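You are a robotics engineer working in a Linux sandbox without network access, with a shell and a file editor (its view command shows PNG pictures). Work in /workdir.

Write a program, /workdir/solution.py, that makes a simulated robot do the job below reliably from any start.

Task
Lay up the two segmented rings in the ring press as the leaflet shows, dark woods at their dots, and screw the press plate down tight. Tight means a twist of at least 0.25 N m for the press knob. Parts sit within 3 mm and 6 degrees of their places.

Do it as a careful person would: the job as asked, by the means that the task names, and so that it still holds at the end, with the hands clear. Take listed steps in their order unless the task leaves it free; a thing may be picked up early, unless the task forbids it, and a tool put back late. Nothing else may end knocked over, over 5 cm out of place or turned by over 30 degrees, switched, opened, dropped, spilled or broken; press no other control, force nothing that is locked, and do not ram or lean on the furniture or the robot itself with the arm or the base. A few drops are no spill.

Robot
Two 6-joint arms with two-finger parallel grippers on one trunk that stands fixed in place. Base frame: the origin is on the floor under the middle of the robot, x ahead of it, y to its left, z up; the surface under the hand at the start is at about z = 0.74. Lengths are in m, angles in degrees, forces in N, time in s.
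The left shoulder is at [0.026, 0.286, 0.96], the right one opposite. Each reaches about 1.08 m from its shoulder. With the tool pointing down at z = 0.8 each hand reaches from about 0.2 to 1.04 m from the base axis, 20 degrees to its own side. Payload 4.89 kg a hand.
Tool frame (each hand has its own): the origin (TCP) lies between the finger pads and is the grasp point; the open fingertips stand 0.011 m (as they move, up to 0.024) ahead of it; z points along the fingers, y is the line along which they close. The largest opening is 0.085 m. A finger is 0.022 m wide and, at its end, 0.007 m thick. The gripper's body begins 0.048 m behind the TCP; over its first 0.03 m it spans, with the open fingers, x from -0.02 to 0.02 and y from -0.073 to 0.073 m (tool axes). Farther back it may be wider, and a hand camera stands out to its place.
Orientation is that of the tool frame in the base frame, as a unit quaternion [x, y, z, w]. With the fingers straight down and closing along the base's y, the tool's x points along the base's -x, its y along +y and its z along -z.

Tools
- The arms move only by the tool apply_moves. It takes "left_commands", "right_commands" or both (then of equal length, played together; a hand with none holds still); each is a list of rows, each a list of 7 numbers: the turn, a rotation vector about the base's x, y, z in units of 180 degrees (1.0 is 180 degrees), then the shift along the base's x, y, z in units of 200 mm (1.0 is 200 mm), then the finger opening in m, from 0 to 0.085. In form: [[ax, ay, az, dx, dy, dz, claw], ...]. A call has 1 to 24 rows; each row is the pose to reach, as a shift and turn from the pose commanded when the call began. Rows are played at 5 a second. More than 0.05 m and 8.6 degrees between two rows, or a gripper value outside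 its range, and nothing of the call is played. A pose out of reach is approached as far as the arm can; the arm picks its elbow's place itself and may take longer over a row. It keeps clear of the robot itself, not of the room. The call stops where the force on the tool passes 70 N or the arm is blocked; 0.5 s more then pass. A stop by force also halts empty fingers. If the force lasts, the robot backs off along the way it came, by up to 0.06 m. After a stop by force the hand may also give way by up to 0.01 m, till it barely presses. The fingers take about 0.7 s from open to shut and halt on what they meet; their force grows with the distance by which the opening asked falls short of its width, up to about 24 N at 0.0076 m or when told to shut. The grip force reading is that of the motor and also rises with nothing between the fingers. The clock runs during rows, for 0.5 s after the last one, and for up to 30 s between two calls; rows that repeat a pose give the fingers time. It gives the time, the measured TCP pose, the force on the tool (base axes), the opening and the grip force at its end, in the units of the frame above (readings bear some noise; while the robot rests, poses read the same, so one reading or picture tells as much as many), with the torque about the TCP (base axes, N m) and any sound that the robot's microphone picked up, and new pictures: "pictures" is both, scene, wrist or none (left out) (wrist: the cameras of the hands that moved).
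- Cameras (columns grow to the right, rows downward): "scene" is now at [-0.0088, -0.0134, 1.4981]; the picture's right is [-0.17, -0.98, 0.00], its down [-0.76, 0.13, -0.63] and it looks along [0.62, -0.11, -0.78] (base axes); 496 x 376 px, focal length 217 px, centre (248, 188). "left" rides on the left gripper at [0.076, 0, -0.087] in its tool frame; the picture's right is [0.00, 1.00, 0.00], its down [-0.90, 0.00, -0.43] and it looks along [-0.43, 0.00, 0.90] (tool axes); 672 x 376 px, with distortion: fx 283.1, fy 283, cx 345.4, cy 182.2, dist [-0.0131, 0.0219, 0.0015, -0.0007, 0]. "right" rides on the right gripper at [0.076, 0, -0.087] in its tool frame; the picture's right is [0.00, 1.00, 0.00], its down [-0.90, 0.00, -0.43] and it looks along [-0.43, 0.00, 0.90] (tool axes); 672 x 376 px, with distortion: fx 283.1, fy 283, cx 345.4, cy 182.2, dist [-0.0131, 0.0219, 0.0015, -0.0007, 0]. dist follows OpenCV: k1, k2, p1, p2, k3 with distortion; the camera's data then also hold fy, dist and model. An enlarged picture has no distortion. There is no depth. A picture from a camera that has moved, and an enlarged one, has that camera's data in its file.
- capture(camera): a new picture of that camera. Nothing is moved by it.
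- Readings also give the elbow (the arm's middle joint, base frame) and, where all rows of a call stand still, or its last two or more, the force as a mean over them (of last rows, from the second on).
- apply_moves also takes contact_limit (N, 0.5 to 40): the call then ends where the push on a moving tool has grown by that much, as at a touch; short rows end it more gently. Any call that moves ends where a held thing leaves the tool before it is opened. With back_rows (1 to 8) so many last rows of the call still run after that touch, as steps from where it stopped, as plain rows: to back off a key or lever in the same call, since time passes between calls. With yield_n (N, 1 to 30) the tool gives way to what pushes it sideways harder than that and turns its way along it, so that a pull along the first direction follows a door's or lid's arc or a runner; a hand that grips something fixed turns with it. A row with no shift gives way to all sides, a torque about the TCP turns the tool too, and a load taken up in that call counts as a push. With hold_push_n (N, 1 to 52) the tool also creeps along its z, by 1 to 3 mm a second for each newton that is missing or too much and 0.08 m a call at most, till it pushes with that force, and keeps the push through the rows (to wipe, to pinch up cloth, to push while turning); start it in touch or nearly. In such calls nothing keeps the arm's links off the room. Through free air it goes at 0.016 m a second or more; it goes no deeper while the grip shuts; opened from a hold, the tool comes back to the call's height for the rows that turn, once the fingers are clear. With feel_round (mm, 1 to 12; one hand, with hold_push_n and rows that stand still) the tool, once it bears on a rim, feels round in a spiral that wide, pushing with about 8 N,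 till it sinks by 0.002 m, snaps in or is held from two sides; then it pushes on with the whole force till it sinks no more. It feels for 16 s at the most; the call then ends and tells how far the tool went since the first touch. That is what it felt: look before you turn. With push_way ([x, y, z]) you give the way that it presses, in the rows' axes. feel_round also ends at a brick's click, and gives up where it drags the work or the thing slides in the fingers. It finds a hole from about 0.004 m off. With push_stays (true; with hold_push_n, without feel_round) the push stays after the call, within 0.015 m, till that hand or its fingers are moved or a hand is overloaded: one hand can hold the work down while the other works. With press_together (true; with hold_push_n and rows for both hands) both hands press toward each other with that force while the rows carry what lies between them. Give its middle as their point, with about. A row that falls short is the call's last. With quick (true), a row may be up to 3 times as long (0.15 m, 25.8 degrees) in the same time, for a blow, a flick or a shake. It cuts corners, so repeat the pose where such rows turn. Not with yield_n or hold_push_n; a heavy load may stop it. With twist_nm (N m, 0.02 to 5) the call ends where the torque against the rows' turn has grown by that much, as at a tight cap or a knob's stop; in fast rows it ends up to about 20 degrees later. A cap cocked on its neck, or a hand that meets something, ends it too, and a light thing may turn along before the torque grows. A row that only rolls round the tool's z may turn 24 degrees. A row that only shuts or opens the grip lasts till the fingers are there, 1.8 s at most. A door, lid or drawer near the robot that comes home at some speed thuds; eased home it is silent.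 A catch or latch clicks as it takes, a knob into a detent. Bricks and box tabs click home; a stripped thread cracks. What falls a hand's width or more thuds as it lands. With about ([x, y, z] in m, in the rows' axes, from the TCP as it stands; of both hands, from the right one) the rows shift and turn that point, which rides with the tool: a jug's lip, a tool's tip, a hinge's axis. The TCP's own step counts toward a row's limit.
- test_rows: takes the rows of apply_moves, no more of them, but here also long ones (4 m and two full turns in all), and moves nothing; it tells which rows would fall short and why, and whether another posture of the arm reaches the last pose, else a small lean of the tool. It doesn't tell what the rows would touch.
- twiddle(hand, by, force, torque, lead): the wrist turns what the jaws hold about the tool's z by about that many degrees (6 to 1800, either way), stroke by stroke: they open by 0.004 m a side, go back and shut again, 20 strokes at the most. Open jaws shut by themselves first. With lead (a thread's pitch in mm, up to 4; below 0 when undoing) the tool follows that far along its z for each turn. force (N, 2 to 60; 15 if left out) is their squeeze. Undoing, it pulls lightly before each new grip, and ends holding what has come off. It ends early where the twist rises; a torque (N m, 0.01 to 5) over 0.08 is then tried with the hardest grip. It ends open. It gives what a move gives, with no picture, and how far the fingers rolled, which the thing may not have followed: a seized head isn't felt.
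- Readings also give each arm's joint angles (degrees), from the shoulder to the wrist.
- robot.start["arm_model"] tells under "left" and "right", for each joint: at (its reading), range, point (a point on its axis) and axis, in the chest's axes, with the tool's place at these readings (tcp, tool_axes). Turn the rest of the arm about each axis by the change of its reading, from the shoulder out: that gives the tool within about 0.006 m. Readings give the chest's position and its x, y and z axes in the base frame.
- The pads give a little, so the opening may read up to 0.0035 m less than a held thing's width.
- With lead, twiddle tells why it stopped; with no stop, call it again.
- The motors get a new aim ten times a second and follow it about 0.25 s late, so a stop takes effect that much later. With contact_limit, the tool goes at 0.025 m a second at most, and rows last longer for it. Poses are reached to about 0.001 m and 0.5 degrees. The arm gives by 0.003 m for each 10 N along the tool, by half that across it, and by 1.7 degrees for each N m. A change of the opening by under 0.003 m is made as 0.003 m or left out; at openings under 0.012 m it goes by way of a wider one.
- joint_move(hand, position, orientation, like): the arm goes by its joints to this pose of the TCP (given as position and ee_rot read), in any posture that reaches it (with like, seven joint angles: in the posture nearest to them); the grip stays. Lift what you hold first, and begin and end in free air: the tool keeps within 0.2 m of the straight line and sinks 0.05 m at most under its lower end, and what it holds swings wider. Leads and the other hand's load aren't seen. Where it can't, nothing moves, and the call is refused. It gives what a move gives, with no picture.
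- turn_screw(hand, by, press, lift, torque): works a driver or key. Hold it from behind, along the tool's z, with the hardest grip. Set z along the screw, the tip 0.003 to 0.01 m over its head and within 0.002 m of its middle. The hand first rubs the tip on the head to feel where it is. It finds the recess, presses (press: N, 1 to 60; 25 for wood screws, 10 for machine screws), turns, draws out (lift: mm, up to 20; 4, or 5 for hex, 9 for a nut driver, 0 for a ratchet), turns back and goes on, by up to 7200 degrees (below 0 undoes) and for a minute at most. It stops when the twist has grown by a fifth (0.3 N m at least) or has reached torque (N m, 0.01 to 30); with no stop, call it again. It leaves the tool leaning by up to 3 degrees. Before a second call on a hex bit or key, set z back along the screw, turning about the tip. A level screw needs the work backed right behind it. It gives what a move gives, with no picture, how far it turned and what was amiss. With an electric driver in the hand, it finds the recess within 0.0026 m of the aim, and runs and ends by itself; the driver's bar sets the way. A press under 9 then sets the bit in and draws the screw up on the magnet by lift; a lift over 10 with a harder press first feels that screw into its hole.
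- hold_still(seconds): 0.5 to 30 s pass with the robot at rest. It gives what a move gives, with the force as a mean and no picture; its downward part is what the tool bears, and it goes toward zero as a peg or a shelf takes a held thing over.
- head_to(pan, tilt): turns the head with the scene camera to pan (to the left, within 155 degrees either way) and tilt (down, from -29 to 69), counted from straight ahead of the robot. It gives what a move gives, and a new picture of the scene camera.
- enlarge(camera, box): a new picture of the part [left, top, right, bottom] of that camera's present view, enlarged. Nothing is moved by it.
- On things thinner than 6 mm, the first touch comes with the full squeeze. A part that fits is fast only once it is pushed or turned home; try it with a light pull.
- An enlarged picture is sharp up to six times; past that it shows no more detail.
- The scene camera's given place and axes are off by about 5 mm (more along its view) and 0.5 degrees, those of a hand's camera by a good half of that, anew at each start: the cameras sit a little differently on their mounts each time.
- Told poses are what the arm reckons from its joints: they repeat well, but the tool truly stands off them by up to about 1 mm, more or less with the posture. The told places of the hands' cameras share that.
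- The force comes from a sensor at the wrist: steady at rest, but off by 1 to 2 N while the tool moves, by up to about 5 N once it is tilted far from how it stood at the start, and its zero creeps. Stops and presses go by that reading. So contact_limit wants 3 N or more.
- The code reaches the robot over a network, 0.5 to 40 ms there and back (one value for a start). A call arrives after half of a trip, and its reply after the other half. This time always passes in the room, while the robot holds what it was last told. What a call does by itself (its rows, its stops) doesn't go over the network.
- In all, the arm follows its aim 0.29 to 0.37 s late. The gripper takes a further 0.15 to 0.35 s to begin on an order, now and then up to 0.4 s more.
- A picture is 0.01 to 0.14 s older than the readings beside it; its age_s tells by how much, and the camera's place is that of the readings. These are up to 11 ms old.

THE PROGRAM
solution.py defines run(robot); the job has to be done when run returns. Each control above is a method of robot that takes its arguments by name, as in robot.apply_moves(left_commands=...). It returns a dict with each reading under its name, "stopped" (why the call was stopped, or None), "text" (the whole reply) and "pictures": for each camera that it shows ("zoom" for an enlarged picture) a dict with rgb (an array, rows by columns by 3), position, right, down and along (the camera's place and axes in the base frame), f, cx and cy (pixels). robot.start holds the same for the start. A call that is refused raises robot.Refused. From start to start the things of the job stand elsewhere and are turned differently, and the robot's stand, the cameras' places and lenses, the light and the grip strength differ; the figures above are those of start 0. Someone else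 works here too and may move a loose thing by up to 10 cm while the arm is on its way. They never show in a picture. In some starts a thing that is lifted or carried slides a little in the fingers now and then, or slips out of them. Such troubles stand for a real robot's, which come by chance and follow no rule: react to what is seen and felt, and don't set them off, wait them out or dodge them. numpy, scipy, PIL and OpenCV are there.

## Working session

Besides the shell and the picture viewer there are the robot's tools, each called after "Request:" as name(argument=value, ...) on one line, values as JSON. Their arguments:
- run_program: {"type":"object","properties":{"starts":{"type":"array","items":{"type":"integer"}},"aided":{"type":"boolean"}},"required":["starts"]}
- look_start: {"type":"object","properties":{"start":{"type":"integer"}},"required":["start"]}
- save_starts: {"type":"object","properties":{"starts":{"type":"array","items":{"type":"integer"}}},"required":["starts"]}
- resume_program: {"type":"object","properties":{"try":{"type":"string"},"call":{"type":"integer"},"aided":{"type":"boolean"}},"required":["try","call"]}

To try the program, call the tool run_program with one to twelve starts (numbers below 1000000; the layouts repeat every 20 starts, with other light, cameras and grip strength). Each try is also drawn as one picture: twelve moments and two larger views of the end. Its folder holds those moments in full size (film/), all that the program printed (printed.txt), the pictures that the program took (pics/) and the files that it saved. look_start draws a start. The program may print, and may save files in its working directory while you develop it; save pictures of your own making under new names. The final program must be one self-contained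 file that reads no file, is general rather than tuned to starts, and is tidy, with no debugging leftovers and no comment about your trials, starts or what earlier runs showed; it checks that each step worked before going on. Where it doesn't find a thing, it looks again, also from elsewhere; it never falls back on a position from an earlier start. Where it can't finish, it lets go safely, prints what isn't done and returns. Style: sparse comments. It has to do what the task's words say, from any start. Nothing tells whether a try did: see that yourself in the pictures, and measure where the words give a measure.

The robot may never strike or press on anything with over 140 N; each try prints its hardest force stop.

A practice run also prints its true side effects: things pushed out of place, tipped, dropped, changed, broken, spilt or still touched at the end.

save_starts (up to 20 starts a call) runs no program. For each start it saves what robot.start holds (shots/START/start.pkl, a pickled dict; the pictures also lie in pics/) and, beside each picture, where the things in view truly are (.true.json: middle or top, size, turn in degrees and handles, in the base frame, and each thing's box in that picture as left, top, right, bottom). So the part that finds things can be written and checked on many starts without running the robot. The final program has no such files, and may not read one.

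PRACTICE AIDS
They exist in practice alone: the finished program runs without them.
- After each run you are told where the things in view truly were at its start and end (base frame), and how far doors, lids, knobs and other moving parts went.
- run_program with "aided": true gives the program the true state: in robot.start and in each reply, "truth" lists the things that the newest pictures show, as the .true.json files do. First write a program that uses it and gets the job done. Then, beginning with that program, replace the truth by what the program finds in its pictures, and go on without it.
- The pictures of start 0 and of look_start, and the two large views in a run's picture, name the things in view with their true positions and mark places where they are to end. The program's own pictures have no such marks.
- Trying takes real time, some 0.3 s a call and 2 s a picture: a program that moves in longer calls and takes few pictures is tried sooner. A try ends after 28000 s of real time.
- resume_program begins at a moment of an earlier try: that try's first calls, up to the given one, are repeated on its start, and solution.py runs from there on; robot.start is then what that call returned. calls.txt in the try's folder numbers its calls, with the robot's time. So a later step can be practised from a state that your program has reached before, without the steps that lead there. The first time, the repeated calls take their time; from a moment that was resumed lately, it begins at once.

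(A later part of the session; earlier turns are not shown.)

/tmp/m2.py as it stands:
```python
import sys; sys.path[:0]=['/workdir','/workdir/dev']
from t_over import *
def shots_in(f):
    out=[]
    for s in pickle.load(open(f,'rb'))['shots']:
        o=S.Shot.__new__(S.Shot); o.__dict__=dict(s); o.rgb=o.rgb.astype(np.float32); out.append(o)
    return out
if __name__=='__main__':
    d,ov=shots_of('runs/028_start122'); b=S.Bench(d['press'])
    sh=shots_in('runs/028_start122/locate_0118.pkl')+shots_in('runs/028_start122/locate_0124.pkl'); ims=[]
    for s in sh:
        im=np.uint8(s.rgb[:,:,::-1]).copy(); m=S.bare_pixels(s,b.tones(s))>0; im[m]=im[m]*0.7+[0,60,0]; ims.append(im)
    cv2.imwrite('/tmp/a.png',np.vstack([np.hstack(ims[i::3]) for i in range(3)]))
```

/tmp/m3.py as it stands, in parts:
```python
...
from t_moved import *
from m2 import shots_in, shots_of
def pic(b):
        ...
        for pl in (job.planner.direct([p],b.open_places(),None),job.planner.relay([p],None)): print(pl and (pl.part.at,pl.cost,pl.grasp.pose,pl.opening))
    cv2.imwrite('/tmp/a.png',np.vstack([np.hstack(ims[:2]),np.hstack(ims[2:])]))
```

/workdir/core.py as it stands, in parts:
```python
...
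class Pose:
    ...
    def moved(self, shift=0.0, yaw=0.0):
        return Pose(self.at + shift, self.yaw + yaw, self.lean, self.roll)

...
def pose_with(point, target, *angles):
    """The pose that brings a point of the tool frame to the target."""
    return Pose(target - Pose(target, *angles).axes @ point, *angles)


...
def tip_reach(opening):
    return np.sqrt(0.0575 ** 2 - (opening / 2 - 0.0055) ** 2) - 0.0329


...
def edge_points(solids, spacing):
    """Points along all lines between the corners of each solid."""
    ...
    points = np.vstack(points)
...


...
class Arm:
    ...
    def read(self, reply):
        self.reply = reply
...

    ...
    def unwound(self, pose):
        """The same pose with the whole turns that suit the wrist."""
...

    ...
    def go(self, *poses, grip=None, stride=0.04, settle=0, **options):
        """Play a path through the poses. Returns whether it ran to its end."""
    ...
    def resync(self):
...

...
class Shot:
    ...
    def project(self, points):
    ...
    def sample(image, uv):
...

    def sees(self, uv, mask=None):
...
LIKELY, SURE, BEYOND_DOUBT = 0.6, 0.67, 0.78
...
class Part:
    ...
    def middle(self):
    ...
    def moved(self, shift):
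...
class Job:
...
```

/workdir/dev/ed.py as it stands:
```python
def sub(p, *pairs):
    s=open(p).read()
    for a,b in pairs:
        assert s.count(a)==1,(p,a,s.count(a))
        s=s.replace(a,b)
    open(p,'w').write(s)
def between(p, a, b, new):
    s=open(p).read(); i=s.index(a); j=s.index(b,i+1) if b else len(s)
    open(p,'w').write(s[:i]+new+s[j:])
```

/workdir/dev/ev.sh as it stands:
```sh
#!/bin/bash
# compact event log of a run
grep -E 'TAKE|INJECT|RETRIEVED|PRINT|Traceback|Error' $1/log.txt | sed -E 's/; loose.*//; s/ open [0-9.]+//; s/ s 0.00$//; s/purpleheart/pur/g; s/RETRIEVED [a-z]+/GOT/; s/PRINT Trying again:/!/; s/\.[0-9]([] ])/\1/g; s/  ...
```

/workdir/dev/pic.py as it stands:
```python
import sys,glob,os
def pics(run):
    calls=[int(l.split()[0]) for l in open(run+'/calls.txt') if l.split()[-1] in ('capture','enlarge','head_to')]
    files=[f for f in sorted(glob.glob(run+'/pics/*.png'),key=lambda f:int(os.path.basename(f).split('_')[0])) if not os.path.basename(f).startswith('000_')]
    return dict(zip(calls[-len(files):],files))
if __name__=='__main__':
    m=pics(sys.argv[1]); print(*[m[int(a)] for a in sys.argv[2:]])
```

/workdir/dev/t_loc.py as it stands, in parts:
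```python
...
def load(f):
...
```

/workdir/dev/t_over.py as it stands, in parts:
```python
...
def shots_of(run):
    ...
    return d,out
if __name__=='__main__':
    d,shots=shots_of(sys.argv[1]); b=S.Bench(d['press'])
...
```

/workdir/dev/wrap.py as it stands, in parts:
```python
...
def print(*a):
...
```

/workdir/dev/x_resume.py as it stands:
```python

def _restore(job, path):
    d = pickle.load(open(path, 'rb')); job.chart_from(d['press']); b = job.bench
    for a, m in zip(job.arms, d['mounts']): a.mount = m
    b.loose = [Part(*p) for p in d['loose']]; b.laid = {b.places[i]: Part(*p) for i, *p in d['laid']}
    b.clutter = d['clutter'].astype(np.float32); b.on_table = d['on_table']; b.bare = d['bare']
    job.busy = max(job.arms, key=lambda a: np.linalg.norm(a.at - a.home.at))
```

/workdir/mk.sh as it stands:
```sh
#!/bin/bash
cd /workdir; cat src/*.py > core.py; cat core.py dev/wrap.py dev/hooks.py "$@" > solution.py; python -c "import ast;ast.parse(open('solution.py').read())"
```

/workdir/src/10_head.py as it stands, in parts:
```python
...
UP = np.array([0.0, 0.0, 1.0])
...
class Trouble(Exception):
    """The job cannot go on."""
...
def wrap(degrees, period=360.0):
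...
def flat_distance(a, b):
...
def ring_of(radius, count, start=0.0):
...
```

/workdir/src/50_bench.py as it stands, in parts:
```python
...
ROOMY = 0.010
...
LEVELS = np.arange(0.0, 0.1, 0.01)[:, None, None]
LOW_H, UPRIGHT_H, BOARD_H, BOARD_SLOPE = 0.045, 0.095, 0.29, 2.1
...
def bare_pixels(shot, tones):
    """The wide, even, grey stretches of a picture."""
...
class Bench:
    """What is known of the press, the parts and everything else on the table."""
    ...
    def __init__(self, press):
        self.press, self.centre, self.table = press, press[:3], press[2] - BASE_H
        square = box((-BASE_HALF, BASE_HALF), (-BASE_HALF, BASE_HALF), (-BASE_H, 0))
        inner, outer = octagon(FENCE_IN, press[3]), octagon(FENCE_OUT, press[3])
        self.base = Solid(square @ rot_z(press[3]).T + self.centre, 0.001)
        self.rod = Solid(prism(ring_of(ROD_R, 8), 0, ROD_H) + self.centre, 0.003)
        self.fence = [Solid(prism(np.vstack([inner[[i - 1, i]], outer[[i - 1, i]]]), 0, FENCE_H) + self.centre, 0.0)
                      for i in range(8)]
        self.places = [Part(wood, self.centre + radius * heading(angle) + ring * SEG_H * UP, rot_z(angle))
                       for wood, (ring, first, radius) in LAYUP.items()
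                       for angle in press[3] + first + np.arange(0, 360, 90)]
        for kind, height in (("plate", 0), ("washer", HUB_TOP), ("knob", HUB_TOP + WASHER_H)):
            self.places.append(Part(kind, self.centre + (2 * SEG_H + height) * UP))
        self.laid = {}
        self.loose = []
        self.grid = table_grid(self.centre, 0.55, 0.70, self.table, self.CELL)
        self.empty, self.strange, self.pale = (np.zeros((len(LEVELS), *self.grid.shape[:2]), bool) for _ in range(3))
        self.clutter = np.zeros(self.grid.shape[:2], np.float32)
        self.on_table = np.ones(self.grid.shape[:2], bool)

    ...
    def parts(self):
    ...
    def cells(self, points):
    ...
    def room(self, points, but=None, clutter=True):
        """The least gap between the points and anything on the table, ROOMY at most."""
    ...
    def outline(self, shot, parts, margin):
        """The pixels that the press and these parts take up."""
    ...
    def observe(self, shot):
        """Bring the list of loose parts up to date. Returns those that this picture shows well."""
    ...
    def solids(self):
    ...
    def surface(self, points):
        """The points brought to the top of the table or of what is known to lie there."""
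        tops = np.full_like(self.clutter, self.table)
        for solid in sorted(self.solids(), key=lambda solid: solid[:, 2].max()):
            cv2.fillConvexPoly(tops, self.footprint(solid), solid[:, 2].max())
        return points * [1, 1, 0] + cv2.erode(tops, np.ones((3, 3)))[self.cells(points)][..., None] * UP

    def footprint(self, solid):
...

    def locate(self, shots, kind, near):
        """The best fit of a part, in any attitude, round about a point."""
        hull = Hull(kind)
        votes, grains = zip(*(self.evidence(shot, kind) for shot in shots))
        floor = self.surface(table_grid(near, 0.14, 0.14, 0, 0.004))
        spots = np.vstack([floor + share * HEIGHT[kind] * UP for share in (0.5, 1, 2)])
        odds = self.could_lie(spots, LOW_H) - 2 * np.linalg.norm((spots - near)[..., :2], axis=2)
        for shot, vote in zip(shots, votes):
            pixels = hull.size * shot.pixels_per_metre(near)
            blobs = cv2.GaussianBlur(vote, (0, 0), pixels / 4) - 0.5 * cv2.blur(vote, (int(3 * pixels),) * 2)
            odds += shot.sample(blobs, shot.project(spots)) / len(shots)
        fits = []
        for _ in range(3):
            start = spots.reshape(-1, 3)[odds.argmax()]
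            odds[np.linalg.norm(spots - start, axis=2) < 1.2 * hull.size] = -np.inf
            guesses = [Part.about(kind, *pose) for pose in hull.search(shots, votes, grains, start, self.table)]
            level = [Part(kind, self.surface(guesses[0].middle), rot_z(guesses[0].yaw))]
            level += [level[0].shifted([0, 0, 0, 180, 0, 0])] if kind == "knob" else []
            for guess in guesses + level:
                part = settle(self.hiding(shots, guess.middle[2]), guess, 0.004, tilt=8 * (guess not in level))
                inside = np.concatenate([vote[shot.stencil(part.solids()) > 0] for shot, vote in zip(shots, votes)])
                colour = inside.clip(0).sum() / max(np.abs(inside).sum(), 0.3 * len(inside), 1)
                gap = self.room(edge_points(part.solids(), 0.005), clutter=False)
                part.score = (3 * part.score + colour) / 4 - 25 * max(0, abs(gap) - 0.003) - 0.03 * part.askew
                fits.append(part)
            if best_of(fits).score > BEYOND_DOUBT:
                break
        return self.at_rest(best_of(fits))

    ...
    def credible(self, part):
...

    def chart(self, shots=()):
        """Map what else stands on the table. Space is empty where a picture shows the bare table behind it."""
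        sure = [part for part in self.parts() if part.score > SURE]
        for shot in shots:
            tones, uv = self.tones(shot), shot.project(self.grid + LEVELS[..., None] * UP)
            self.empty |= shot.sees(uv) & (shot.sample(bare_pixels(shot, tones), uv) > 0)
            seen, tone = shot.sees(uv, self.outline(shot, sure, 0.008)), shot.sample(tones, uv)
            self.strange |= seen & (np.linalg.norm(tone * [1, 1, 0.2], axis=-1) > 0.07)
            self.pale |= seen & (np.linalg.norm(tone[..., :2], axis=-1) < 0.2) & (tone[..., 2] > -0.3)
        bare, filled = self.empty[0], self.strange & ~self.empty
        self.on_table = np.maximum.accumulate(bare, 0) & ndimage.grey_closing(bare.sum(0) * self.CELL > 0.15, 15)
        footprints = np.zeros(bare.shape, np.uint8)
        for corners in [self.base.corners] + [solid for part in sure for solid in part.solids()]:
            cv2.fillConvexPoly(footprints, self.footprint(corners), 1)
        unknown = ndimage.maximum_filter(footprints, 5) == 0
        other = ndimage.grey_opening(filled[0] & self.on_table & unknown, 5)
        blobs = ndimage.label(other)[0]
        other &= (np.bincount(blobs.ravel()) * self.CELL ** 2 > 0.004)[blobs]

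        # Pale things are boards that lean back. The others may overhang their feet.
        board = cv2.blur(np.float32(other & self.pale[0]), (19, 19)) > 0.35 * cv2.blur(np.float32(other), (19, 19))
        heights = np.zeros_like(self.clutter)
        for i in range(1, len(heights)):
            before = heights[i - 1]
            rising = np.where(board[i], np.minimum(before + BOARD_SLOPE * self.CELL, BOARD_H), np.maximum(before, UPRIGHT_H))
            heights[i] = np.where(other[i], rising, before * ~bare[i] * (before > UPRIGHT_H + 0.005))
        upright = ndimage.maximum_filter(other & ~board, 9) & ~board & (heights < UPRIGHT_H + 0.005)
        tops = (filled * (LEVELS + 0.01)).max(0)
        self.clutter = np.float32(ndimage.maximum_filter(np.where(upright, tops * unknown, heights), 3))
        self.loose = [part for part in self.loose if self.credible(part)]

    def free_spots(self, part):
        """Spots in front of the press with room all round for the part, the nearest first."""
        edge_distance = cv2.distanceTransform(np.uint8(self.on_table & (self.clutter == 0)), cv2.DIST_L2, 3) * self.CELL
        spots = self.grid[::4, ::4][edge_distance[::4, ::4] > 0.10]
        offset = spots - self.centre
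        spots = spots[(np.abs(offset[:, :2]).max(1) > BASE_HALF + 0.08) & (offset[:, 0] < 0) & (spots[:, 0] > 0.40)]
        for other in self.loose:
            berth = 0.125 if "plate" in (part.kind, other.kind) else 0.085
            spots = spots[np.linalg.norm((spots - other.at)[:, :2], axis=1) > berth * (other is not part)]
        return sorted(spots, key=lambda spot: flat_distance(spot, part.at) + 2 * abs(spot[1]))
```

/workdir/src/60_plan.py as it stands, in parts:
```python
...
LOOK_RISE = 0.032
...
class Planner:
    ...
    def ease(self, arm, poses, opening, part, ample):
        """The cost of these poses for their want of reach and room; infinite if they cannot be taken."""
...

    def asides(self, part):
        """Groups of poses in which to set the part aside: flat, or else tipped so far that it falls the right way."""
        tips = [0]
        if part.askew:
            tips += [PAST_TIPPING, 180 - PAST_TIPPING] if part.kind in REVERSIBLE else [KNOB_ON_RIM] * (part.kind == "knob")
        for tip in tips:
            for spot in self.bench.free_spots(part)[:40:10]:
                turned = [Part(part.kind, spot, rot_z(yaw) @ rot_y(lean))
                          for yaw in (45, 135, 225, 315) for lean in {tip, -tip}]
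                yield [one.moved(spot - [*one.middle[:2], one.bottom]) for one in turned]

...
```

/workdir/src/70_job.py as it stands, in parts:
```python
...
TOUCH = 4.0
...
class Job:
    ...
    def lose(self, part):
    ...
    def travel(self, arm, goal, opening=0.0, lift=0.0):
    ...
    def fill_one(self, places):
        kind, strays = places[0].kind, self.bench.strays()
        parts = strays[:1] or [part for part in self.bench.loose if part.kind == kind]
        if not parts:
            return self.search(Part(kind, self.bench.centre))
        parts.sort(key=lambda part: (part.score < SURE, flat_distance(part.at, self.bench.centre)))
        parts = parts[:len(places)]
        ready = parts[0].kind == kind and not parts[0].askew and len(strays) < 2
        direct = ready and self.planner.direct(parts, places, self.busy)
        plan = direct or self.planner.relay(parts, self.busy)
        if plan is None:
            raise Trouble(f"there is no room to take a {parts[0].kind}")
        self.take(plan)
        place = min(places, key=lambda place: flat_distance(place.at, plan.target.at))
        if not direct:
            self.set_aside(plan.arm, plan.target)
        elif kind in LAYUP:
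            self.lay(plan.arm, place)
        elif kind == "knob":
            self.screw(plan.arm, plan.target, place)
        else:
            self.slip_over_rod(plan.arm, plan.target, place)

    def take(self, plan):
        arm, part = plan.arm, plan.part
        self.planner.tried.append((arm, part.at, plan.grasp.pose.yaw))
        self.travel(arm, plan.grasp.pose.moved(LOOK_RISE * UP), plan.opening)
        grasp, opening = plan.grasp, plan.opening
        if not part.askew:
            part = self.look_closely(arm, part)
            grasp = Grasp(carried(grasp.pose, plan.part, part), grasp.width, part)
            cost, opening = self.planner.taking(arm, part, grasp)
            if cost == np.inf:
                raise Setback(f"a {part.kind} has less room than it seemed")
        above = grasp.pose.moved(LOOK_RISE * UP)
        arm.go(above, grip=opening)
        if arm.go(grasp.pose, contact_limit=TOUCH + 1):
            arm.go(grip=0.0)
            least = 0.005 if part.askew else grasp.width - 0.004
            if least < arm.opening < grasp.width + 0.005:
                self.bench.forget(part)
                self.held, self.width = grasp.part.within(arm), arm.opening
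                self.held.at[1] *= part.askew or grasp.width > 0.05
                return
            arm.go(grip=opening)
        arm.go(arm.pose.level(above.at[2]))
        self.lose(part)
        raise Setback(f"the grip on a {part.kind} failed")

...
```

View /tmp/a.png

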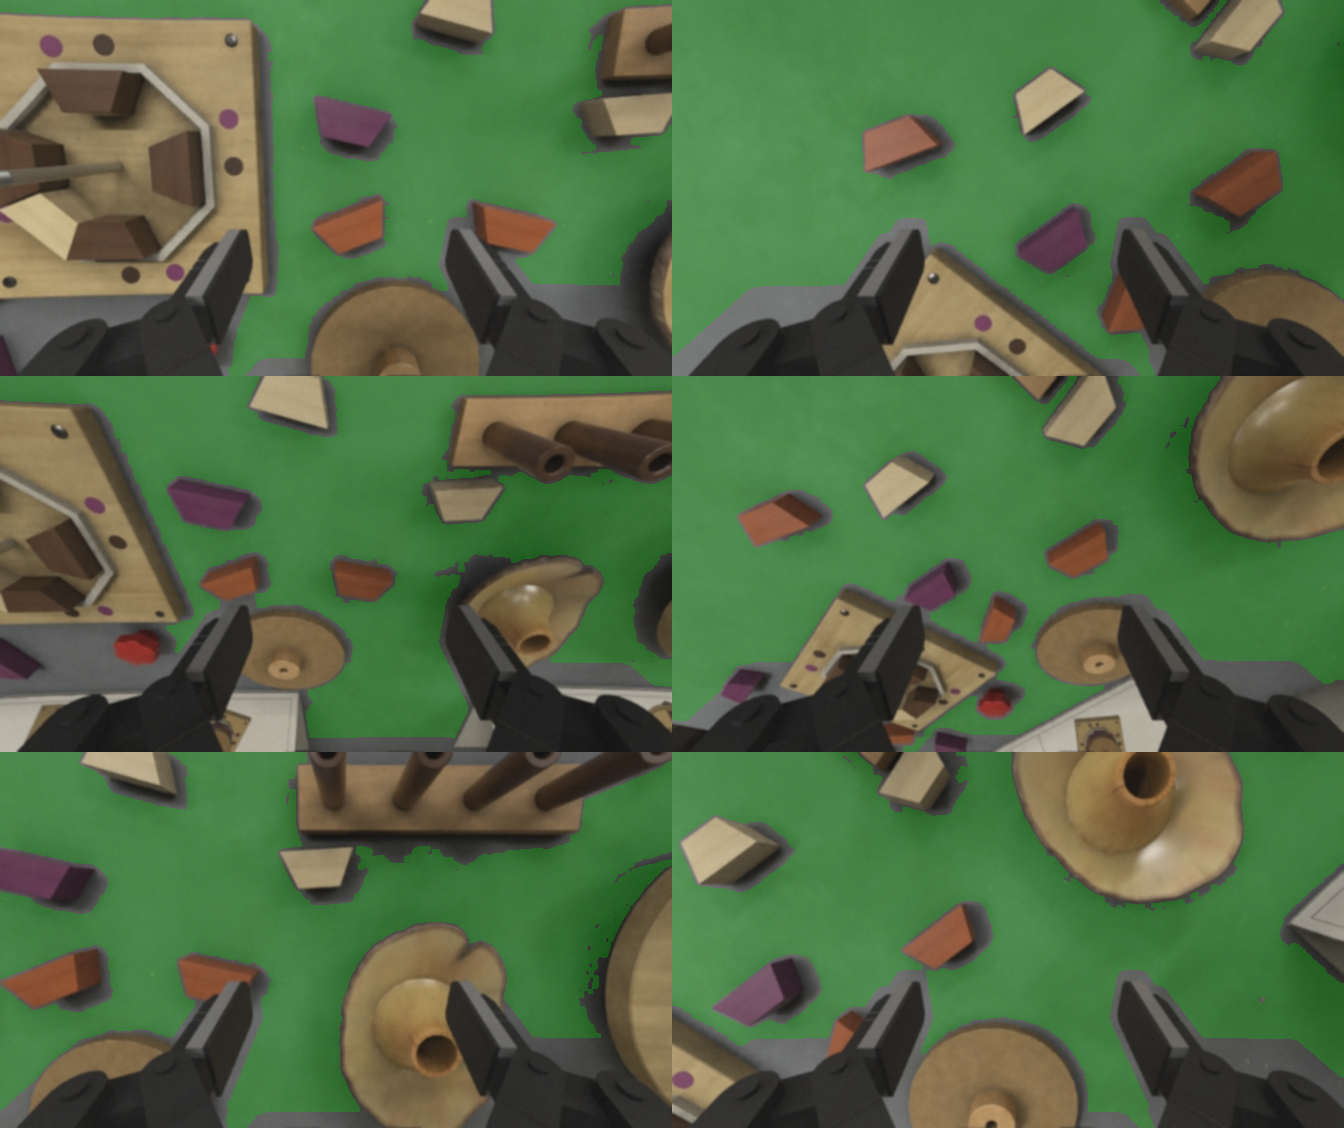

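```bash
cd /workdir && python - <<'EOF'
import sys; sys.path.insert(0,'dev')
from ed import *
s=open('dev/wrap.py').read(); i=s.index('bare'); print(s[i-60:i+60])
import re
s=re.sub(r"bare=job\.bench\.bare","vox=[np.packbits(v) for v in (job.bench.empty, job.bench.strange, job.bench.pale)]",s); open('dev/wrap.py','w').write(s)
EOF
grep -n 'bare\|vox' dev/wrap.py dev/hooks.py dev/x_resume.py | cut -c1-220
```

```text
dev/hooks.py:9:         laid=[(job.bench.places.index(k), p.kind, p.at, p.axes, p.score) for k, p in job.bench.laid.items()], clutter=job.bench.clutter.astype(np.float16), on_table=job.bench.on_table, bare=job.bench.bare
dev/x_resume.py:6:    b.clutter = d['clutter'].astype(np.float32); b.on_table = d['on_table']; b.bare = d['bare']Traceback (most recent call last):
  File "<stdin>", line 3, in <module>
ValueError: substring not found
```

```bash
cd /workdir && python - <<'EOF'
import sys; sys.path.insert(0,'dev')
from ed import *
sub('dev/hooks.py',("bare=job.bench.bare","vox=[np.packbits(v) for v in (job.bench.empty, job.bench.strange, job.bench.pale)]"))
sub('dev/x_resume.py',("; b.bare = d['bare']","\n    if 'vox' in d: b.empty, b.strange, b.pale = (np.unpackbits(v)[:b.empty.size].reshape(b.empty.shape) > 0 for v in d['vox'])"))
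EOF
./mk.sh; cp /tmp/m2.py /tmp/mm2.py; sed -i 's/from m2 import/from mm2 import/' /tmp/m3.py; OMP_NUM_THREADS=1 python /tmp/m3.py
```

```text
0.8710463019999999
[0.63566025 0.41326858 0.73995668] 0.9164591409541942 True 0.0
[0.63595429 0.41318534 0.73995668] 0.9462141990661621
None
None
[0.63495464 0.41344323 0.73995668] 0.768996179592414
None
None
```

View /tmp/a.png

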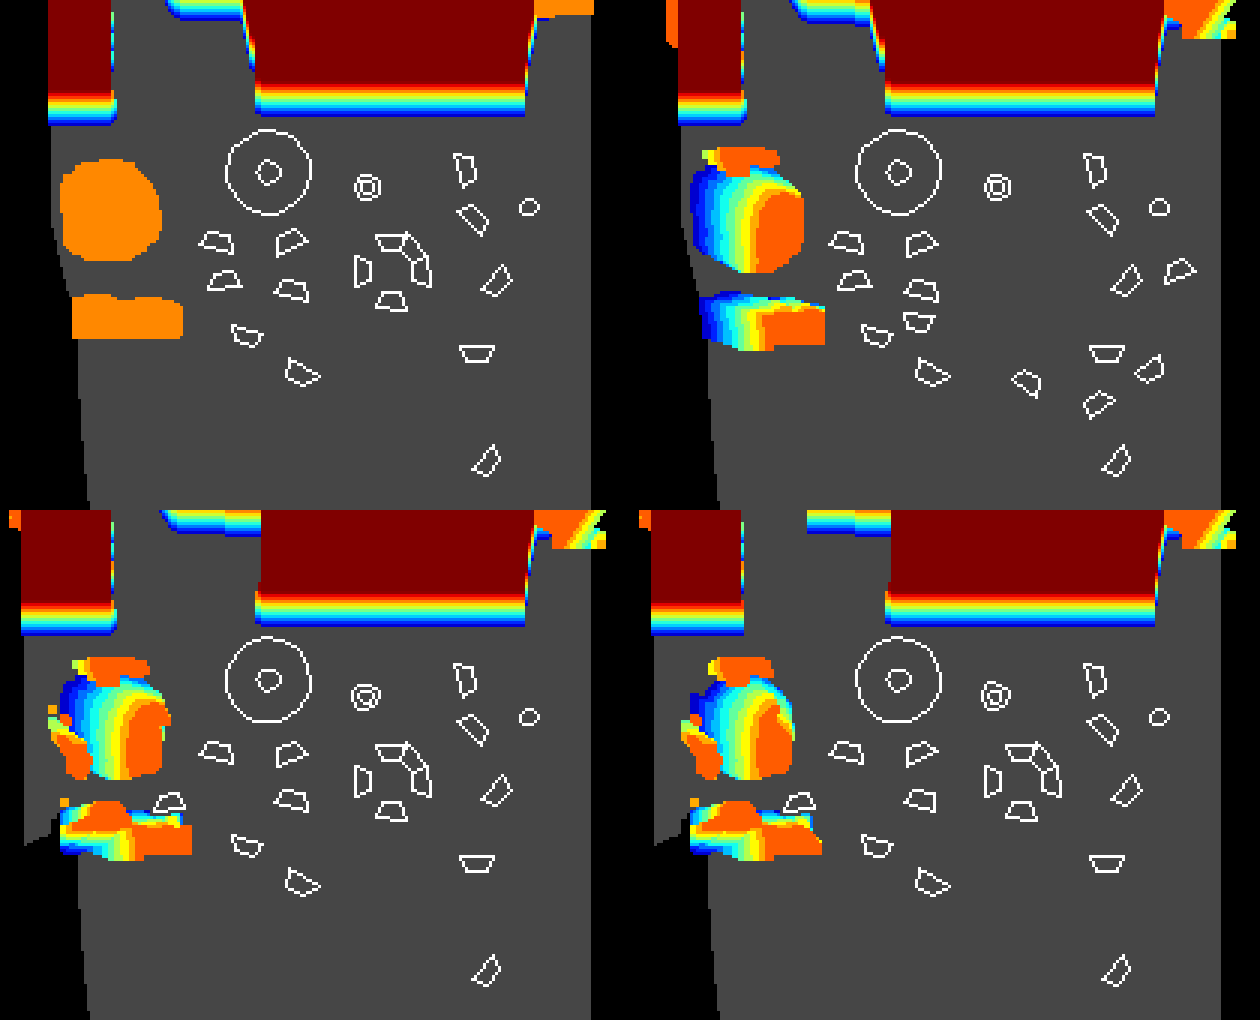

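```bash
cd /workdir && python - <<'EOF'
import sys; sys.path.insert(0,'dev')
from ed import *
sub('src/50_bench.py',
('''        self.empty, self.strange, self.pale = (np.zeros((len(LEVELS), *self.grid.shape[:2]), bool) for _ in range(3))
''','''        self.empty = np.zeros((len(LEVELS), *self.grid.shape[:2]), bool)
        self.strange, self.pale = (np.zeros(self.grid.shape[:2], bool) for _ in range(2))
'''))
between('src/50_bench.py','    def chart(self, shots=()):','    def free_spots(self, part):','''    def chart(self, shots=()):
        """Map what else stands on the table: pale boards that lean back, and upright things."""
        sure = [part for part in self.parts() if part.score > SURE]
        for shot in shots:
            tones, uv = self.tones(shot), shot.project(self.grid + LEVELS[..., None] * UP)
            self.empty |= shot.sees(uv) & (shot.sample(bare_pixels(shot, tones), uv) > 0)
            seen, tone = shot.sees(uv[0], self.outline(shot, sure, 0.008)), shot.sample(tones, uv[0])
            self.strange |= seen & (np.linalg.norm(tone * [1, 1, 0.2], axis=2) > 0.07)
            self.pale |= seen & (np.linalg.norm(tone[..., :2], axis=2) < 0.2) & (tone[..., 2] > -0.3)
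        bare = self.empty[0]
        self.on_table = np.maximum.accumulate(bare, 0) & ndimage.grey_closing(bare.sum(0) * self.CELL > 0.15, 15)
        known = ndimage.maximum_filter(self.footprints(sure), 5)
        other = ndimage.grey_opening(self.strange & ~bare & self.on_table & ~known, 5)
        blobs = ndimage.label(other)[0]
        other &= (np.bincount(blobs.ravel()) * self.CELL ** 2 > 0.004)[blobs]
        board = cv2.blur(np.float32(other & self.pale), (19, 19)) > 0.35 * cv2.blur(np.float32(other), (19, 19))
        heights = np.zeros_like(self.clutter)
        for i in range(1, len(heights)):
            before = heights[i - 1]
            rising = np.where(board[i], np.minimum(before + BOARD_SLOPE * self.CELL, BOARD_H), np.maximum(before, UPRIGHT_H))
            heights[i] = np.where(other[i], rising, before * ~bare[i] * (before > UPRIGHT_H + 0.005))
        carved = (~self.empty * (LEVELS + 0.01)).max(0)
        self.clutter = ndimage.maximum_filter(np.where(heights == UPRIGHT_H, np.minimum(heights, carved), heights), 3)
        self.loose = [part for part in self.loose if self.credible(part)]

    def openness(self, parts):
        """For each cell, the distance to the table's edge, the clutter, the press or one of these parts."""
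        return ndimage.distance_transform_edt(self.on_table & (self.clutter == 0) & ~self.footprints(parts), self.CELL)

''')
sub('src/50_bench.py',
('''    def locate(self, shots, kind, near):''','''    def footprints(self, parts):
        """The cells under the press and these parts."""
        taken = np.zeros(self.clutter.shape, np.uint8)
        for solid in [self.base.corners] + [solid for part in parts for solid in part.solids()]:
            cv2.fillConvexPoly(taken, self.footprint(solid), 1)
        return taken > 0

    def locate(self, shots, kind, near):'''),
("np.full_like(self.clutter, self.table)","np.full_like(self.clutter, self.table, np.float32)"),
("self.clutter = np.zeros(self.grid.shape[:2], np.float32)","self.clutter = np.zeros(self.grid.shape[:2])"),
)
sub('src/60_plan.py',
('''    def asides(self, part):''','''    def slide(self, part):
        """The arm, the pose with shut fingers on the part's top and the shift that bring it most into the open."""
        bench = self.bench
        openness = bench.openness([other for other in bench.parts() if other is not part])
        core = part.middle + 0.7 * (edge_points(part.solids(), 0.005) - part.middle) * [1, 1, 0]
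        for shift in sorted(np.vstack([ring_of(0.06, 24), ring_of(0.04, 24)]),
                            key=lambda shift: -openness[bench.cells(part.middle + shift)]):
            shifts = np.linspace(0.2, 1, 5)[:, None] * shift
            if bench.room(np.vstack(core + shifts[:, None]), but=part) < 0.002:
                continue
            choices = []
            for arm, yaw, lean in itertools.product(self.arms, range(0, 360, 30), (0, 20)):
                pose = arm.unwound(pose_with(tip_reach(0) * UP, np.append(part.middle[:2], part.top), yaw, lean))
                poses = [pose.moved(step) for step in (LOOK_RISE * UP, 0.0, *shifts)]
                choices.append((self.ease(arm, poses, 0.0, part, ROOMY) + lean / 10 - arm.sign * part.at[1], arm, pose))
            cost, arm, pose = min(choices, key=lambda choice: choice[0])
            if cost < np.inf:
                return arm, pose, shift
        raise Trouble(f"there is no room to take a {part.kind}")

    def asides(self, part):'''))
sub('src/70_job.py',
('''            raise Trouble(f"there is no room to take a {parts[0].kind}")
''','''            return self.slide_out(parts[0])
'''),
('''    def take(self, plan):''','''    def slide_out(self, part):
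        """Draw a part that cannot be gripped where it lies into the open, under the fingertips."""
        arm, pose, shift = self.planner.slide(part)
        self.travel(arm, pose.moved(LOOK_RISE * UP))
        if not arm.go(pose.moved(-0.006 * UP), contact_limit=TOUCH):
            arm.go(arm.pose.moved(shift), stride=0.004, hold_push_n=TOUCH)
            arm.resync()
        arm.go(arm.pose.moved(0.04 * UP))
        self.lose(part.moved(shift))

    def take(self, plan):'''))
sub('dev/hooks.py',("vox=[np.packbits(v) for v in (job.bench.empty, job.bench.strange, job.bench.pale)]","vox=np.packbits(job.bench.empty), strange=job.bench.strange, pale=job.bench.pale"))
sub('dev/x_resume.py',("b.empty, b.strange, b.pale = (np.unpackbits(v)[:b.empty.size].reshape(b.empty.shape) > 0 for v in d['vox'])","b.empty, b.strange, b.pale = np.unpackbits(d['vox'])[:b.empty.size].reshape(b.empty.shape) > 0, d['strange'], d['pale']"))
EOF
grep -n "free_spots" -A12 src/50_bench.py | tail -13; ./mk.sh; sed -i 's/^    cv2.imwrite/    t=time.process_time(); print(job.planner.slide(p)[1:],time.process_time()-t)\n    cv2.imwrite/' /tmp/m3.py; OMP_NUM_THREADS=1 python /tmp/m3.py
```

```text
246:    def free_spots(self, part):
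247-        """Spots in front of the press with room all round for the part, the nearest first."""
248-        edge_distance = cv2.distanceTransform(np.uint8(self.on_table & (self.clutter == 0)), cv2.DIST_L2, 3) * self.CELL
249-        spots = self.grid[::4, ::4][edge_distance[::4, ::4] > 0.10]
250-        offset = spots - self.centre
251-        spots = spots[(np.abs(offset[:, :2]).max(1) > BASE_HALF + 0.08) & (offset[:, 0] < 0) & (spots[:, 0] > 0.40)]
252-        for other in self.loose:
253-            berth = 0.125 if "plate" in (part.kind, other.kind) else 0.085
254-            spots = spots[np.linalg.norm((spots - other.at)[:, :2], axis=1) > berth * (other is not part)]
255-        return sorted(spots, key=lambda spot: flat_distance(spot, part.at) + 2 * abs(spot[1]))
0.49300488100000006
[0.63566025 0.41326858 0.73995668] 0.9164591409541942 True 0.0
[0.63595429 0.41318534 0.73995668] 0.9462141990661621
None
(array([0.63595429, 0.41318534, 0.73995668]), np.float64(12.463725669048413), Pose(at=array([0.63982573, 0.41342839, 0.76764669]), yaw=np.float64(3.592415199334013), lean=25, roll=0.0), 0.065)
[0.63495464 0.41344323 0.73995668] 0.768996179592414
None
(array([0.63495464, 0.41344323, 0.73995668]), np.float64(10.700000000000001), Pose(at=array([0.6388255 , 0.41369544, 0.76764669]), yaw=np.float64(3.727956355668775), lean=25, roll=0.0), 0.065)
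(Pose(at=array([0.63495464, 0.41344323, 0.78429303]), yaw=np.float64(0.0), lean=0, roll=0.0), array([ 0.01552914, -0.05795555,  0.        ])) 0.06621402499999895
```

View /tmp/a.png

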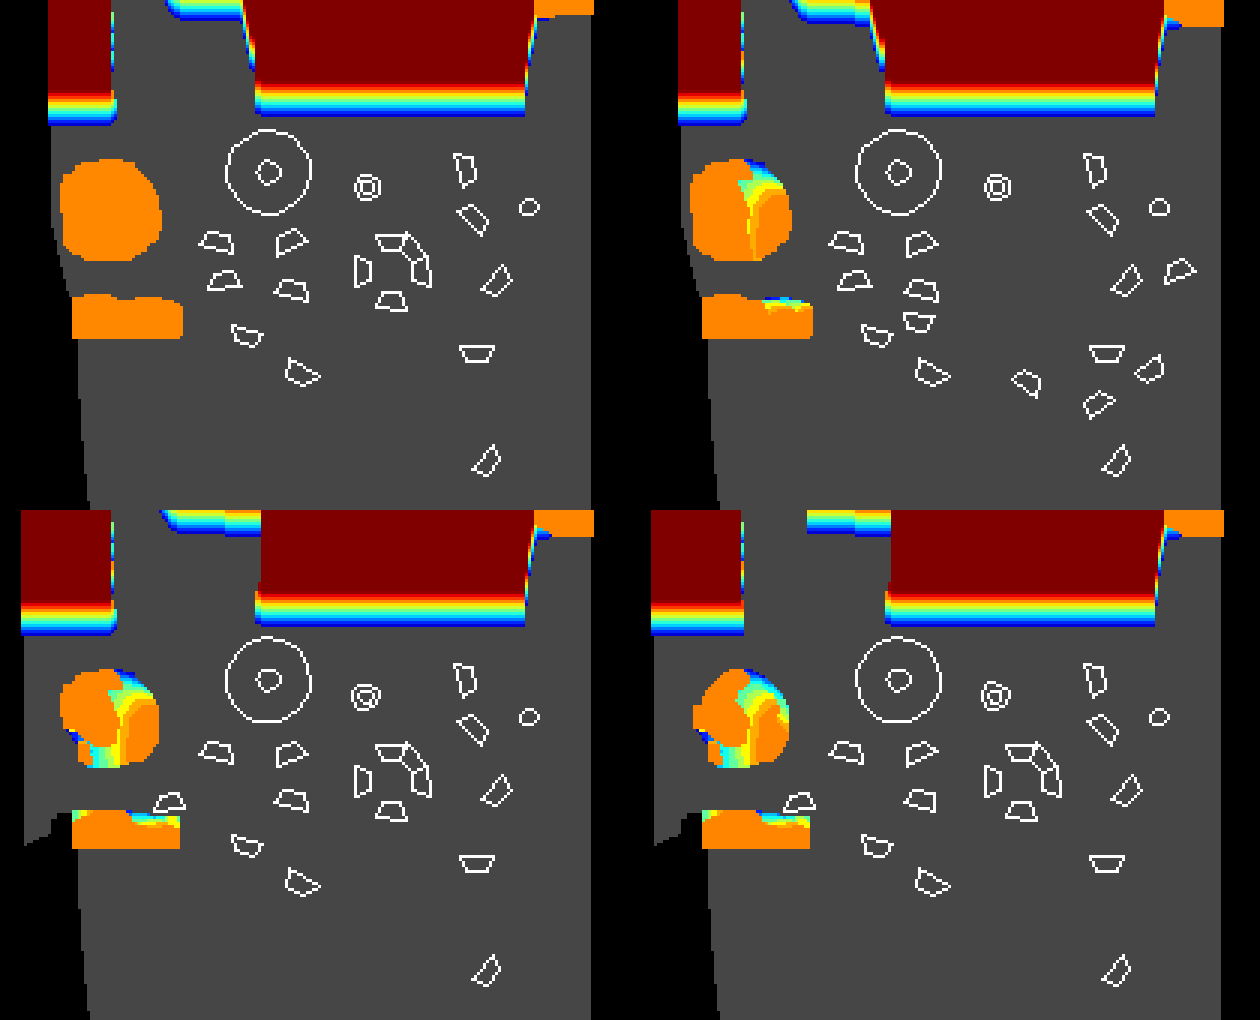

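```bash
cd /workdir && python - <<'EOF'
import sys; sys.path.insert(0,'dev')
from ed import *
s=open('src/50_bench.py').read(); i=s.index('    def free_spots')
s=s[:i]+'''    def free_spots(self, part):
        """Spots in front of the press with room all round for the part, the nearest first."""
        roomy = self.openness(part) > (0.10 if part.kind == "plate" else 0.07)
        spots = self.grid[::4, ::4][roomy[::4, ::4]]
        spots = spots[(spots[:, 0] > 0.40) & (spots[:, 0] < self.centre[0])]
        return sorted(spots, key=lambda spot: flat_distance(spot, part.at) + 2 * abs(spot[1]))
'''
open('src/50_bench.py','w').write(s)
sub('src/50_bench.py',('''    def openness(self, parts):
        """For each cell, the distance to the table's edge, the clutter, the press or one of these parts."""
        return ndimage.distance_transform_edt(self.on_table & (self.clutter == 0) & ~self.footprints(parts), self.CELL)
''','''    def openness(self, but):
        """For each cell, the distance to the table's edge or to anything on it but one part."""
        taken = self.footprints([part for part in self.parts() if part is not but])
        return ndimage.distance_transform_edt(self.on_table & (self.clutter == 0) & ~taken, self.CELL)
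'''))
sub('src/60_plan.py',("bench.openness([other for other in bench.parts() if other is not part])","bench.openness(part)"))
EOF
./mk.sh; cat > dev/addvox.py <<'EOF'
import sys; sys.path[:0]=['/workdir','/workdir/dev']
from t_over import *
import os
f=sys.argv[1]; d0,ov=shots_of(os.path.dirname(f)); b=S.Bench(d0['press'])
for s in ov: b.observe(s)
b.chart(ov); d=pickle.load(open(f,'rb')); d.update(vox=np.packbits(b.empty),strange=b.strange,pale=b.pale,clutter=b.clutter,on_table=b.on_table); pickle.dump(d,open(sys.argv[2],'wb'))
EOF
OMP_NUM_THREADS=1 python dev/addvox.py runs/028_start122/state_0109.pkl /workdir/dev/s122.pkl; grep -E '^\[(109|11[0-3]) ' runs/028_start122/log.txt | cut -c1-150; cat > dev/x_slide.py <<'EOF'

def _gb(job):
    _restore(job, '/workdir/dev/s122.pkl')
    job.lose(min(job.bench.loose, key=lambda p: flat_distance(p.at, (.656, .322))))
Job.get_bearings = _gb
STEPS_ALLOWED = 7
_relay = Planner.relay; _cnt = [0]
def _relay2(self, *a):
    _cnt[0] += 1
    return None if _cnt[0] <= _SLIDES else _relay(self, *a)
Planner.relay = _relay2
_SLIDES = 1
EOF
./mk.sh dev/x_resume.py dev/x_slide.py
```

```text
[109 182s] press [ 0.5 -0.   0.2] -0.06 score 0.98
[109 182s] measure 1 maple [0.4 0.3 0. ] -0.1 tilt 0.0 s 1.00 
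[109 182s] TAKE left maple [656.3 322.7 740. ] yaw -174.5 tilt 0.0 s 0.79 cost 0.6 lean 37 yaw -85 open 0.040 -> maple [705.4  78.6 758. ] yaw 45.0 ti
[110 187s]   . apply_moves {'left_commands': 20} [0.6572 0.3121 0.8621] F [-0.5  0.1 -0.3] T -0.02 o 0.0401 | None | 
[111 188s]   . apply_moves {'left_commands': 3} [0.657  0.3118 0.8062] F [-1.  -0.2 -1.1] T -0.09 o 0.0401 | None | 
[112 188s] PRINT Trying again: a maple is not where it was
[113 191s]   . apply_moves {'left_commands': 12} [0.7014 0.2102 0.8567] F [-1.  -0.5 -0.8] T -0.04 o 0.0852 | None | 
```

Request:
resume_program(try="028_start122", call=112, aided=true)

```text
start 122: the program ran to its end; ended at 309 s after 77 calls; force stops 0; side effects: none; picture: runs/032_start122/film.png
truly, at the start (base frame, m): walnut segment middle [0.45, -0.08, 0.75], turned -144.0 degrees; walnut segment middle [0.674, -0.217, 0.75], turned -159.0 degrees; walnut segment middle [0.585, 0.217, 0.75], turned -8.0 degrees; walnut segment middle [0.504, -0.171, 0.75], turned 33.0 degrees; maple segment middle [0.486, 0.032, 0.75], turned 148.0 degrees; maple segment middle [0.655, 0.323, 0.75], turned -175.0 degrees; maple segment middle [0.353, -0.117, 0.75], turned 47.0 degrees; maple segment middle [0.561, 0.287, 0.75], turned -15.0 degrees; purpleheart segment middle [0.64, 0.212, 0.75], turned 167.0 degrees; purpleheart segment middle [0.533, -0.097, 0.75], turned -1.0 degrees; purpleheart segment middle [0.654, -0.133, 0.75], turned 48.0 degrees; purpleheart segment middle [0.84, -0.082, 0.75], turned 101.0 degrees; cherry segment middle [0.499, 0.196, 0.75], turned -30.0 degrees; cherry segment middle [0.759, -0.096, 0.75], turned 136.0 degrees; cherry segment middle [0.718, 0.215, 0.75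], turned -158.0 degrees; cherry segment middle [0.719, 0.335, 0.75], turned 167.0 degrees
truly, at the end (base frame, m): walnut segment middle [0.67, -0.004, 0.768], turned -90.0 degrees; walnut segment middle [0.67, 0.094, 0.768], turned 90.0 degrees; walnut segment middle [0.719, 0.045, 0.768], turned 0.0 degrees; walnut segment middle [0.621, 0.044, 0.768], turned -180.0 degrees; maple segment middle [0.705, 0.01, 0.768], turned -45.0 degrees; maple segment middle [0.635, 0.01, 0.768], turned -135.0 degrees; maple segment middle [0.704, 0.079, 0.768], turned 45.0 degrees; maple segment middle [0.636, 0.078, 0.768], turned 135.0 degrees; purpleheart segment middle [0.64, 0.212, 0.75], turned 167.0 degrees; purpleheart segment middle [0.533, -0.097, 0.75], turned -1.0 degrees; purpleheart segment middle [0.654, -0.133, 0.75], turned 48.0 degrees; purpleheart segment middle [0.84, -0.082, 0.75], turned 101.0 degrees; cherry segment middle [0.499, 0.196, 0.75], turned -30.0 degrees; cherry segment middle [0.759, -0.096, 0.75], turned 136.0 degrees; cherry segment middle [0.718, 0.215, 0.75], turned -158.0 degrees; cherry segment middle [0.719, 0.335, 0.75], turned 167.0 degrees
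Not finished: too many steps had to be repeated. Left to do: 4 purpleheart, 4 cherry, 1 plate, 1 washer, 1 knob.
```

```bash
cd /workdir && dev/ev.sh runs/029_start122; grep -B4 -A4 hold_push runs/029_start122/log.txt | cut -c1-260
```

```text
grep: runs/029_start122/log.txt: No such file or directory
grep: runs/029_start122/log.txt: No such file or directory
```

```bash
cd /workdir && ls -d runs/02[89]* runs/03*; dev/ev.sh runs/032_start122; grep -B4 -A4 hold_push runs/032_start122/log.txt | cut -c1-260
```

```text
runs/028_start121
runs/028_start122
runs/028_start124
runs/028_start125
runs/028_start126
runs/028_start127
runs/032_start122
[7] GOT maple [635 413 740. ] yaw -176 tilt 0 s 0.91 true-est [-0 0 0. ] 0 ttilt 0
[7] TAKE left maple [562. 286 740. ] yaw -15 tilt 0 s 0.70 cost 0 lean 37 yaw -105 -> maple [635 78 758. ] yaw 135 tilt 0.0
[32] TAKE right maple [ 352 -117 740. ] yaw 46 tilt 0 s 0.78 cost 1 lean 37 yaw 136 -> maple [705 78 758. ] yaw 45 tilt 0.0
[62] GOT maple [649 364 740. ] yaw -176 tilt 0 s 0.97 true-est [-1 0 0. ] 0 ttilt 0
[62] TAKE left maple [649 363 740. ] yaw -176 tilt 0 s 0.94 cost 0 lean 37 yaw -87 -> maple [635 9. 758. ] yaw -135 tilt 0.0
[76] PRINT Not finished: too many steps had to be repeated. Left to do: 4 pur, 4 cherry, 1 plate, 1 washer, 1 knob.
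[50 264s]   . apply_moves {'right_commands': 1} [ 0.42   -0.4495  1.1004] F [-0.4  0.3  0.1] T 0.0 o 0.0319 | None | 
[51 266s]   . apply_moves {'left_commands': 1} [0.4202 0.4496 1.1   ] F [ 0.  -0.3  0. ] T -0.01 o 0.0 | None | 
[52 269s]   . apply_moves {'left_commands': 11} [0.6365 0.4135 0.8164] F [-0.9  0.  -0.5] T -0.02 o 0.0 | None | 
[53 271s]   . apply_moves {'left_commands': 1, 'contact_limit': 4.0} [0.6367 0.4136 0.7844] F [-0.3  0.2  0.2] T 0.02 o 0.0 | stopped in row 1 (left hand): the force on the tool changed by as much as was asked; the commanded pose now lies on the row's line, as
[54 275s]   . apply_moves {'left_commands': 15, 'hold_push_n': 4.0} [0.6517 0.356  0.7844] F [-0.7  3.   4.3] T 0.01 o 0.0 | None | 
[55 275s]   . apply_moves {'left_commands': 1} [0.6517 0.3554 0.8232] F [-0.4 -0.3  0.1] T 0.0 o 0.0 | None | 
[56 277s]   . apply_moves {'left_commands': 1} [0.6518 0.3554 0.8234] F [-0.4 -0.3 -0.1] T 0.0 o 0.0852 | None | 
[57 279s]   . apply_moves {'left_commands': 5} [0.6967 0.2421 0.8556] F [-1.1 -0.8 -0.3] T -0.05 o 0.0852 | None | 
[59 280s]   . apply_moves {'left_commands': 5} [0.6305 0.3555 0.8895] F [-0.7 -0.1  0.3] T 0.01 o 0.0852 | None | 
```

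```bash
cd /workdir && ./mk.sh && cat > dev/t_aug.py <<'EOF'
import sys; sys.path[:0]=['/workdir','/workdir/dev']
from t_over import *
from collections import Counter
AUG=dict(plain={},bright=dict(L=5.2),dark=dict(L=4.15,noise=2.5),blue=dict(c=(-0.16,-0.16)),warm=dict(c=(0.15,0.18),L=4.95),green=dict(c=(-0.12,0.14)),pink=dict(c=(0.13,-0.1)),blur=dict(blur=1.2),noise=dict(noise=5))
def aug(s,grey,L=None,c=None,blur=0,noise=0):
    rgb=s.rgb.copy(); rng=np.random.default_rng(0)
    if c: d=np.subtract(c,grey[:2]); g=np.array([d[0],0,-d[1]]); rgb*=np.exp(g-g.mean()).astype(np.float32)
    if L: rgb*=np.float32(np.exp(L-grey[2]))
    if blur: rgb=cv2.GaussianBlur(rgb,(0,0),blur)
    if noise: rgb+=cv2.GaussianBlur(rng.normal(0,noise,rgb.shape).astype(np.float32),(0,0),0.8)
    s.rgb=np.clip(rgb,0,255)
def one(a):
    run,name=a; d,shots=shots_of(run); b=S.Bench(d['press']); G=[]
    for s in shots:
        log=np.log(s.rgb[0,0]+4); G.append(np.array([log[0]-log[1],log[1]-log[2],log.mean()])-b.tones(s)[0,0])
    for i,s in enumerate(shots): aug(s,np.median(G[i//4*4:i//4*4+4],0),**AUG[name])
    for s in shots: b.observe(s)
    b.chart(shots); n=Counter(p.kind for p in b.loose); want=Counter(p.kind for p in b.places)
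    bad=[f'-{k}' for k in want-n]+[f'+{p.kind[:3]}{p.score:.2f}@{p.at[0]:.2f},{p.at[1]:.2f}' for k in n-want for p in [min((p for p in b.loose if p.kind==k),key=lambda p:p.score)]]
    return name,run[5:],bad,min(p.score for p in b.loose),(b.clutter[20:190,100:]>0).mean(),(b.clutter[b.cells(b.centre+[-0.085,0.41,0])])
if __name__=='__main__':
    from multiprocessing import Pool
    cv2.setNumThreads(0)
    R=Pool(2).map(one,[(r,n) for n in AUG for r in sys.argv[1:]])
    for n in AUG:
        rs=[r for r in R if r[0]==n]; print(n,'least',np.round(sorted(r[3] for r in rs)[:3],2),'clutter',np.round([r[4] for r in rs],2),'peg',min(r[5] for r in rs),[(r[1],r[2]) for r in rs if r[2]])
EOF
time OMP_NUM_THREADS=1 python dev/t_aug.py runs/028_start12{1,4,5,7} runs/021_start1{0,4} runs/019_start13 runs/022_start1{6,8,9}
```

```text
plain least [0.68 0.69 0.75] clutter [0.15 0.14 0.13 0.15 0.14 0.15 0.15 0.15 0.15 0.15] peg 0.095 [('021_start10', ['+wal0.68@0.54,0.53'])]
bright least [0.7  0.73 0.76] clutter [0.1  0.1  0.1  0.1  0.11 0.15 0.11 0.15 0.12 0.12] peg 0.095 [('028_start121', ['-maple', '-washer']), ('028_start124', ['-maple', '-washer']), ('028_start125', ['-maple', '-washer']), ('028_start127', ['-maple', '-washer']), ('021_start10', ['-maple']), ('021_start14', ['-maple', '-washer']), ('019_start13', ['-maple', '-washer']), ('022_start16', ['-maple']), ('022_start18', ['-maple', '-washer']), ('022_start19', ['-maple', '-washer'])]
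dark least [0.68 0.73 0.75] clutter [0.15 0.14 0.13 0.15 0.15 0.15 0.15 0.15 0.15 0.15] peg 0.095 []
blue least [0.69 0.75 0.76] clutter [0.15 0.14 0.13 0.15 0.15 0.15 0.15 0.15 0.16 0.15] peg 0.095 []
warm least [0.71 0.75 0.75] clutter [0.15 0.14 0.13 0.15 0.15 0.15 0.15 0.15 0.15 0.15] peg 0.095 [('028_start121', ['-maple']), ('028_start125', ['-maple', '-washer']), ('019_start13', ['-maple']), ('022_start19', ['-maple'])]
green least [0.7  0.75 0.75] clutter [0.15 0.14 0.13 0.15 0.15 0.15 0.15 0.15 0.15 0.15] peg 0.095 []
pink least [0.74 0.75 0.75] clutter [0.15 0.14 0.13 0.15 0.15 0.15 0.15 0.15 0.16 0.15] peg 0.095 []
blur least [0.69 0.69 0.7 ] clutter [0.15 0.14 0.13 0.15 0.15 0.15 0.15 0.15 0.15 0.15] peg 0.095 []
noise least [0.68 0.69 0.73] clutter [0.15 0.14 0.14 0.15 0.15 0.15 0.15 0.15 0.16 0.15] peg 0.095 [('022_start16', ['+was0.68@0.85,0.51'])]
real	3m33.073s
user	6m32.921s
sys	0m5.351s
```

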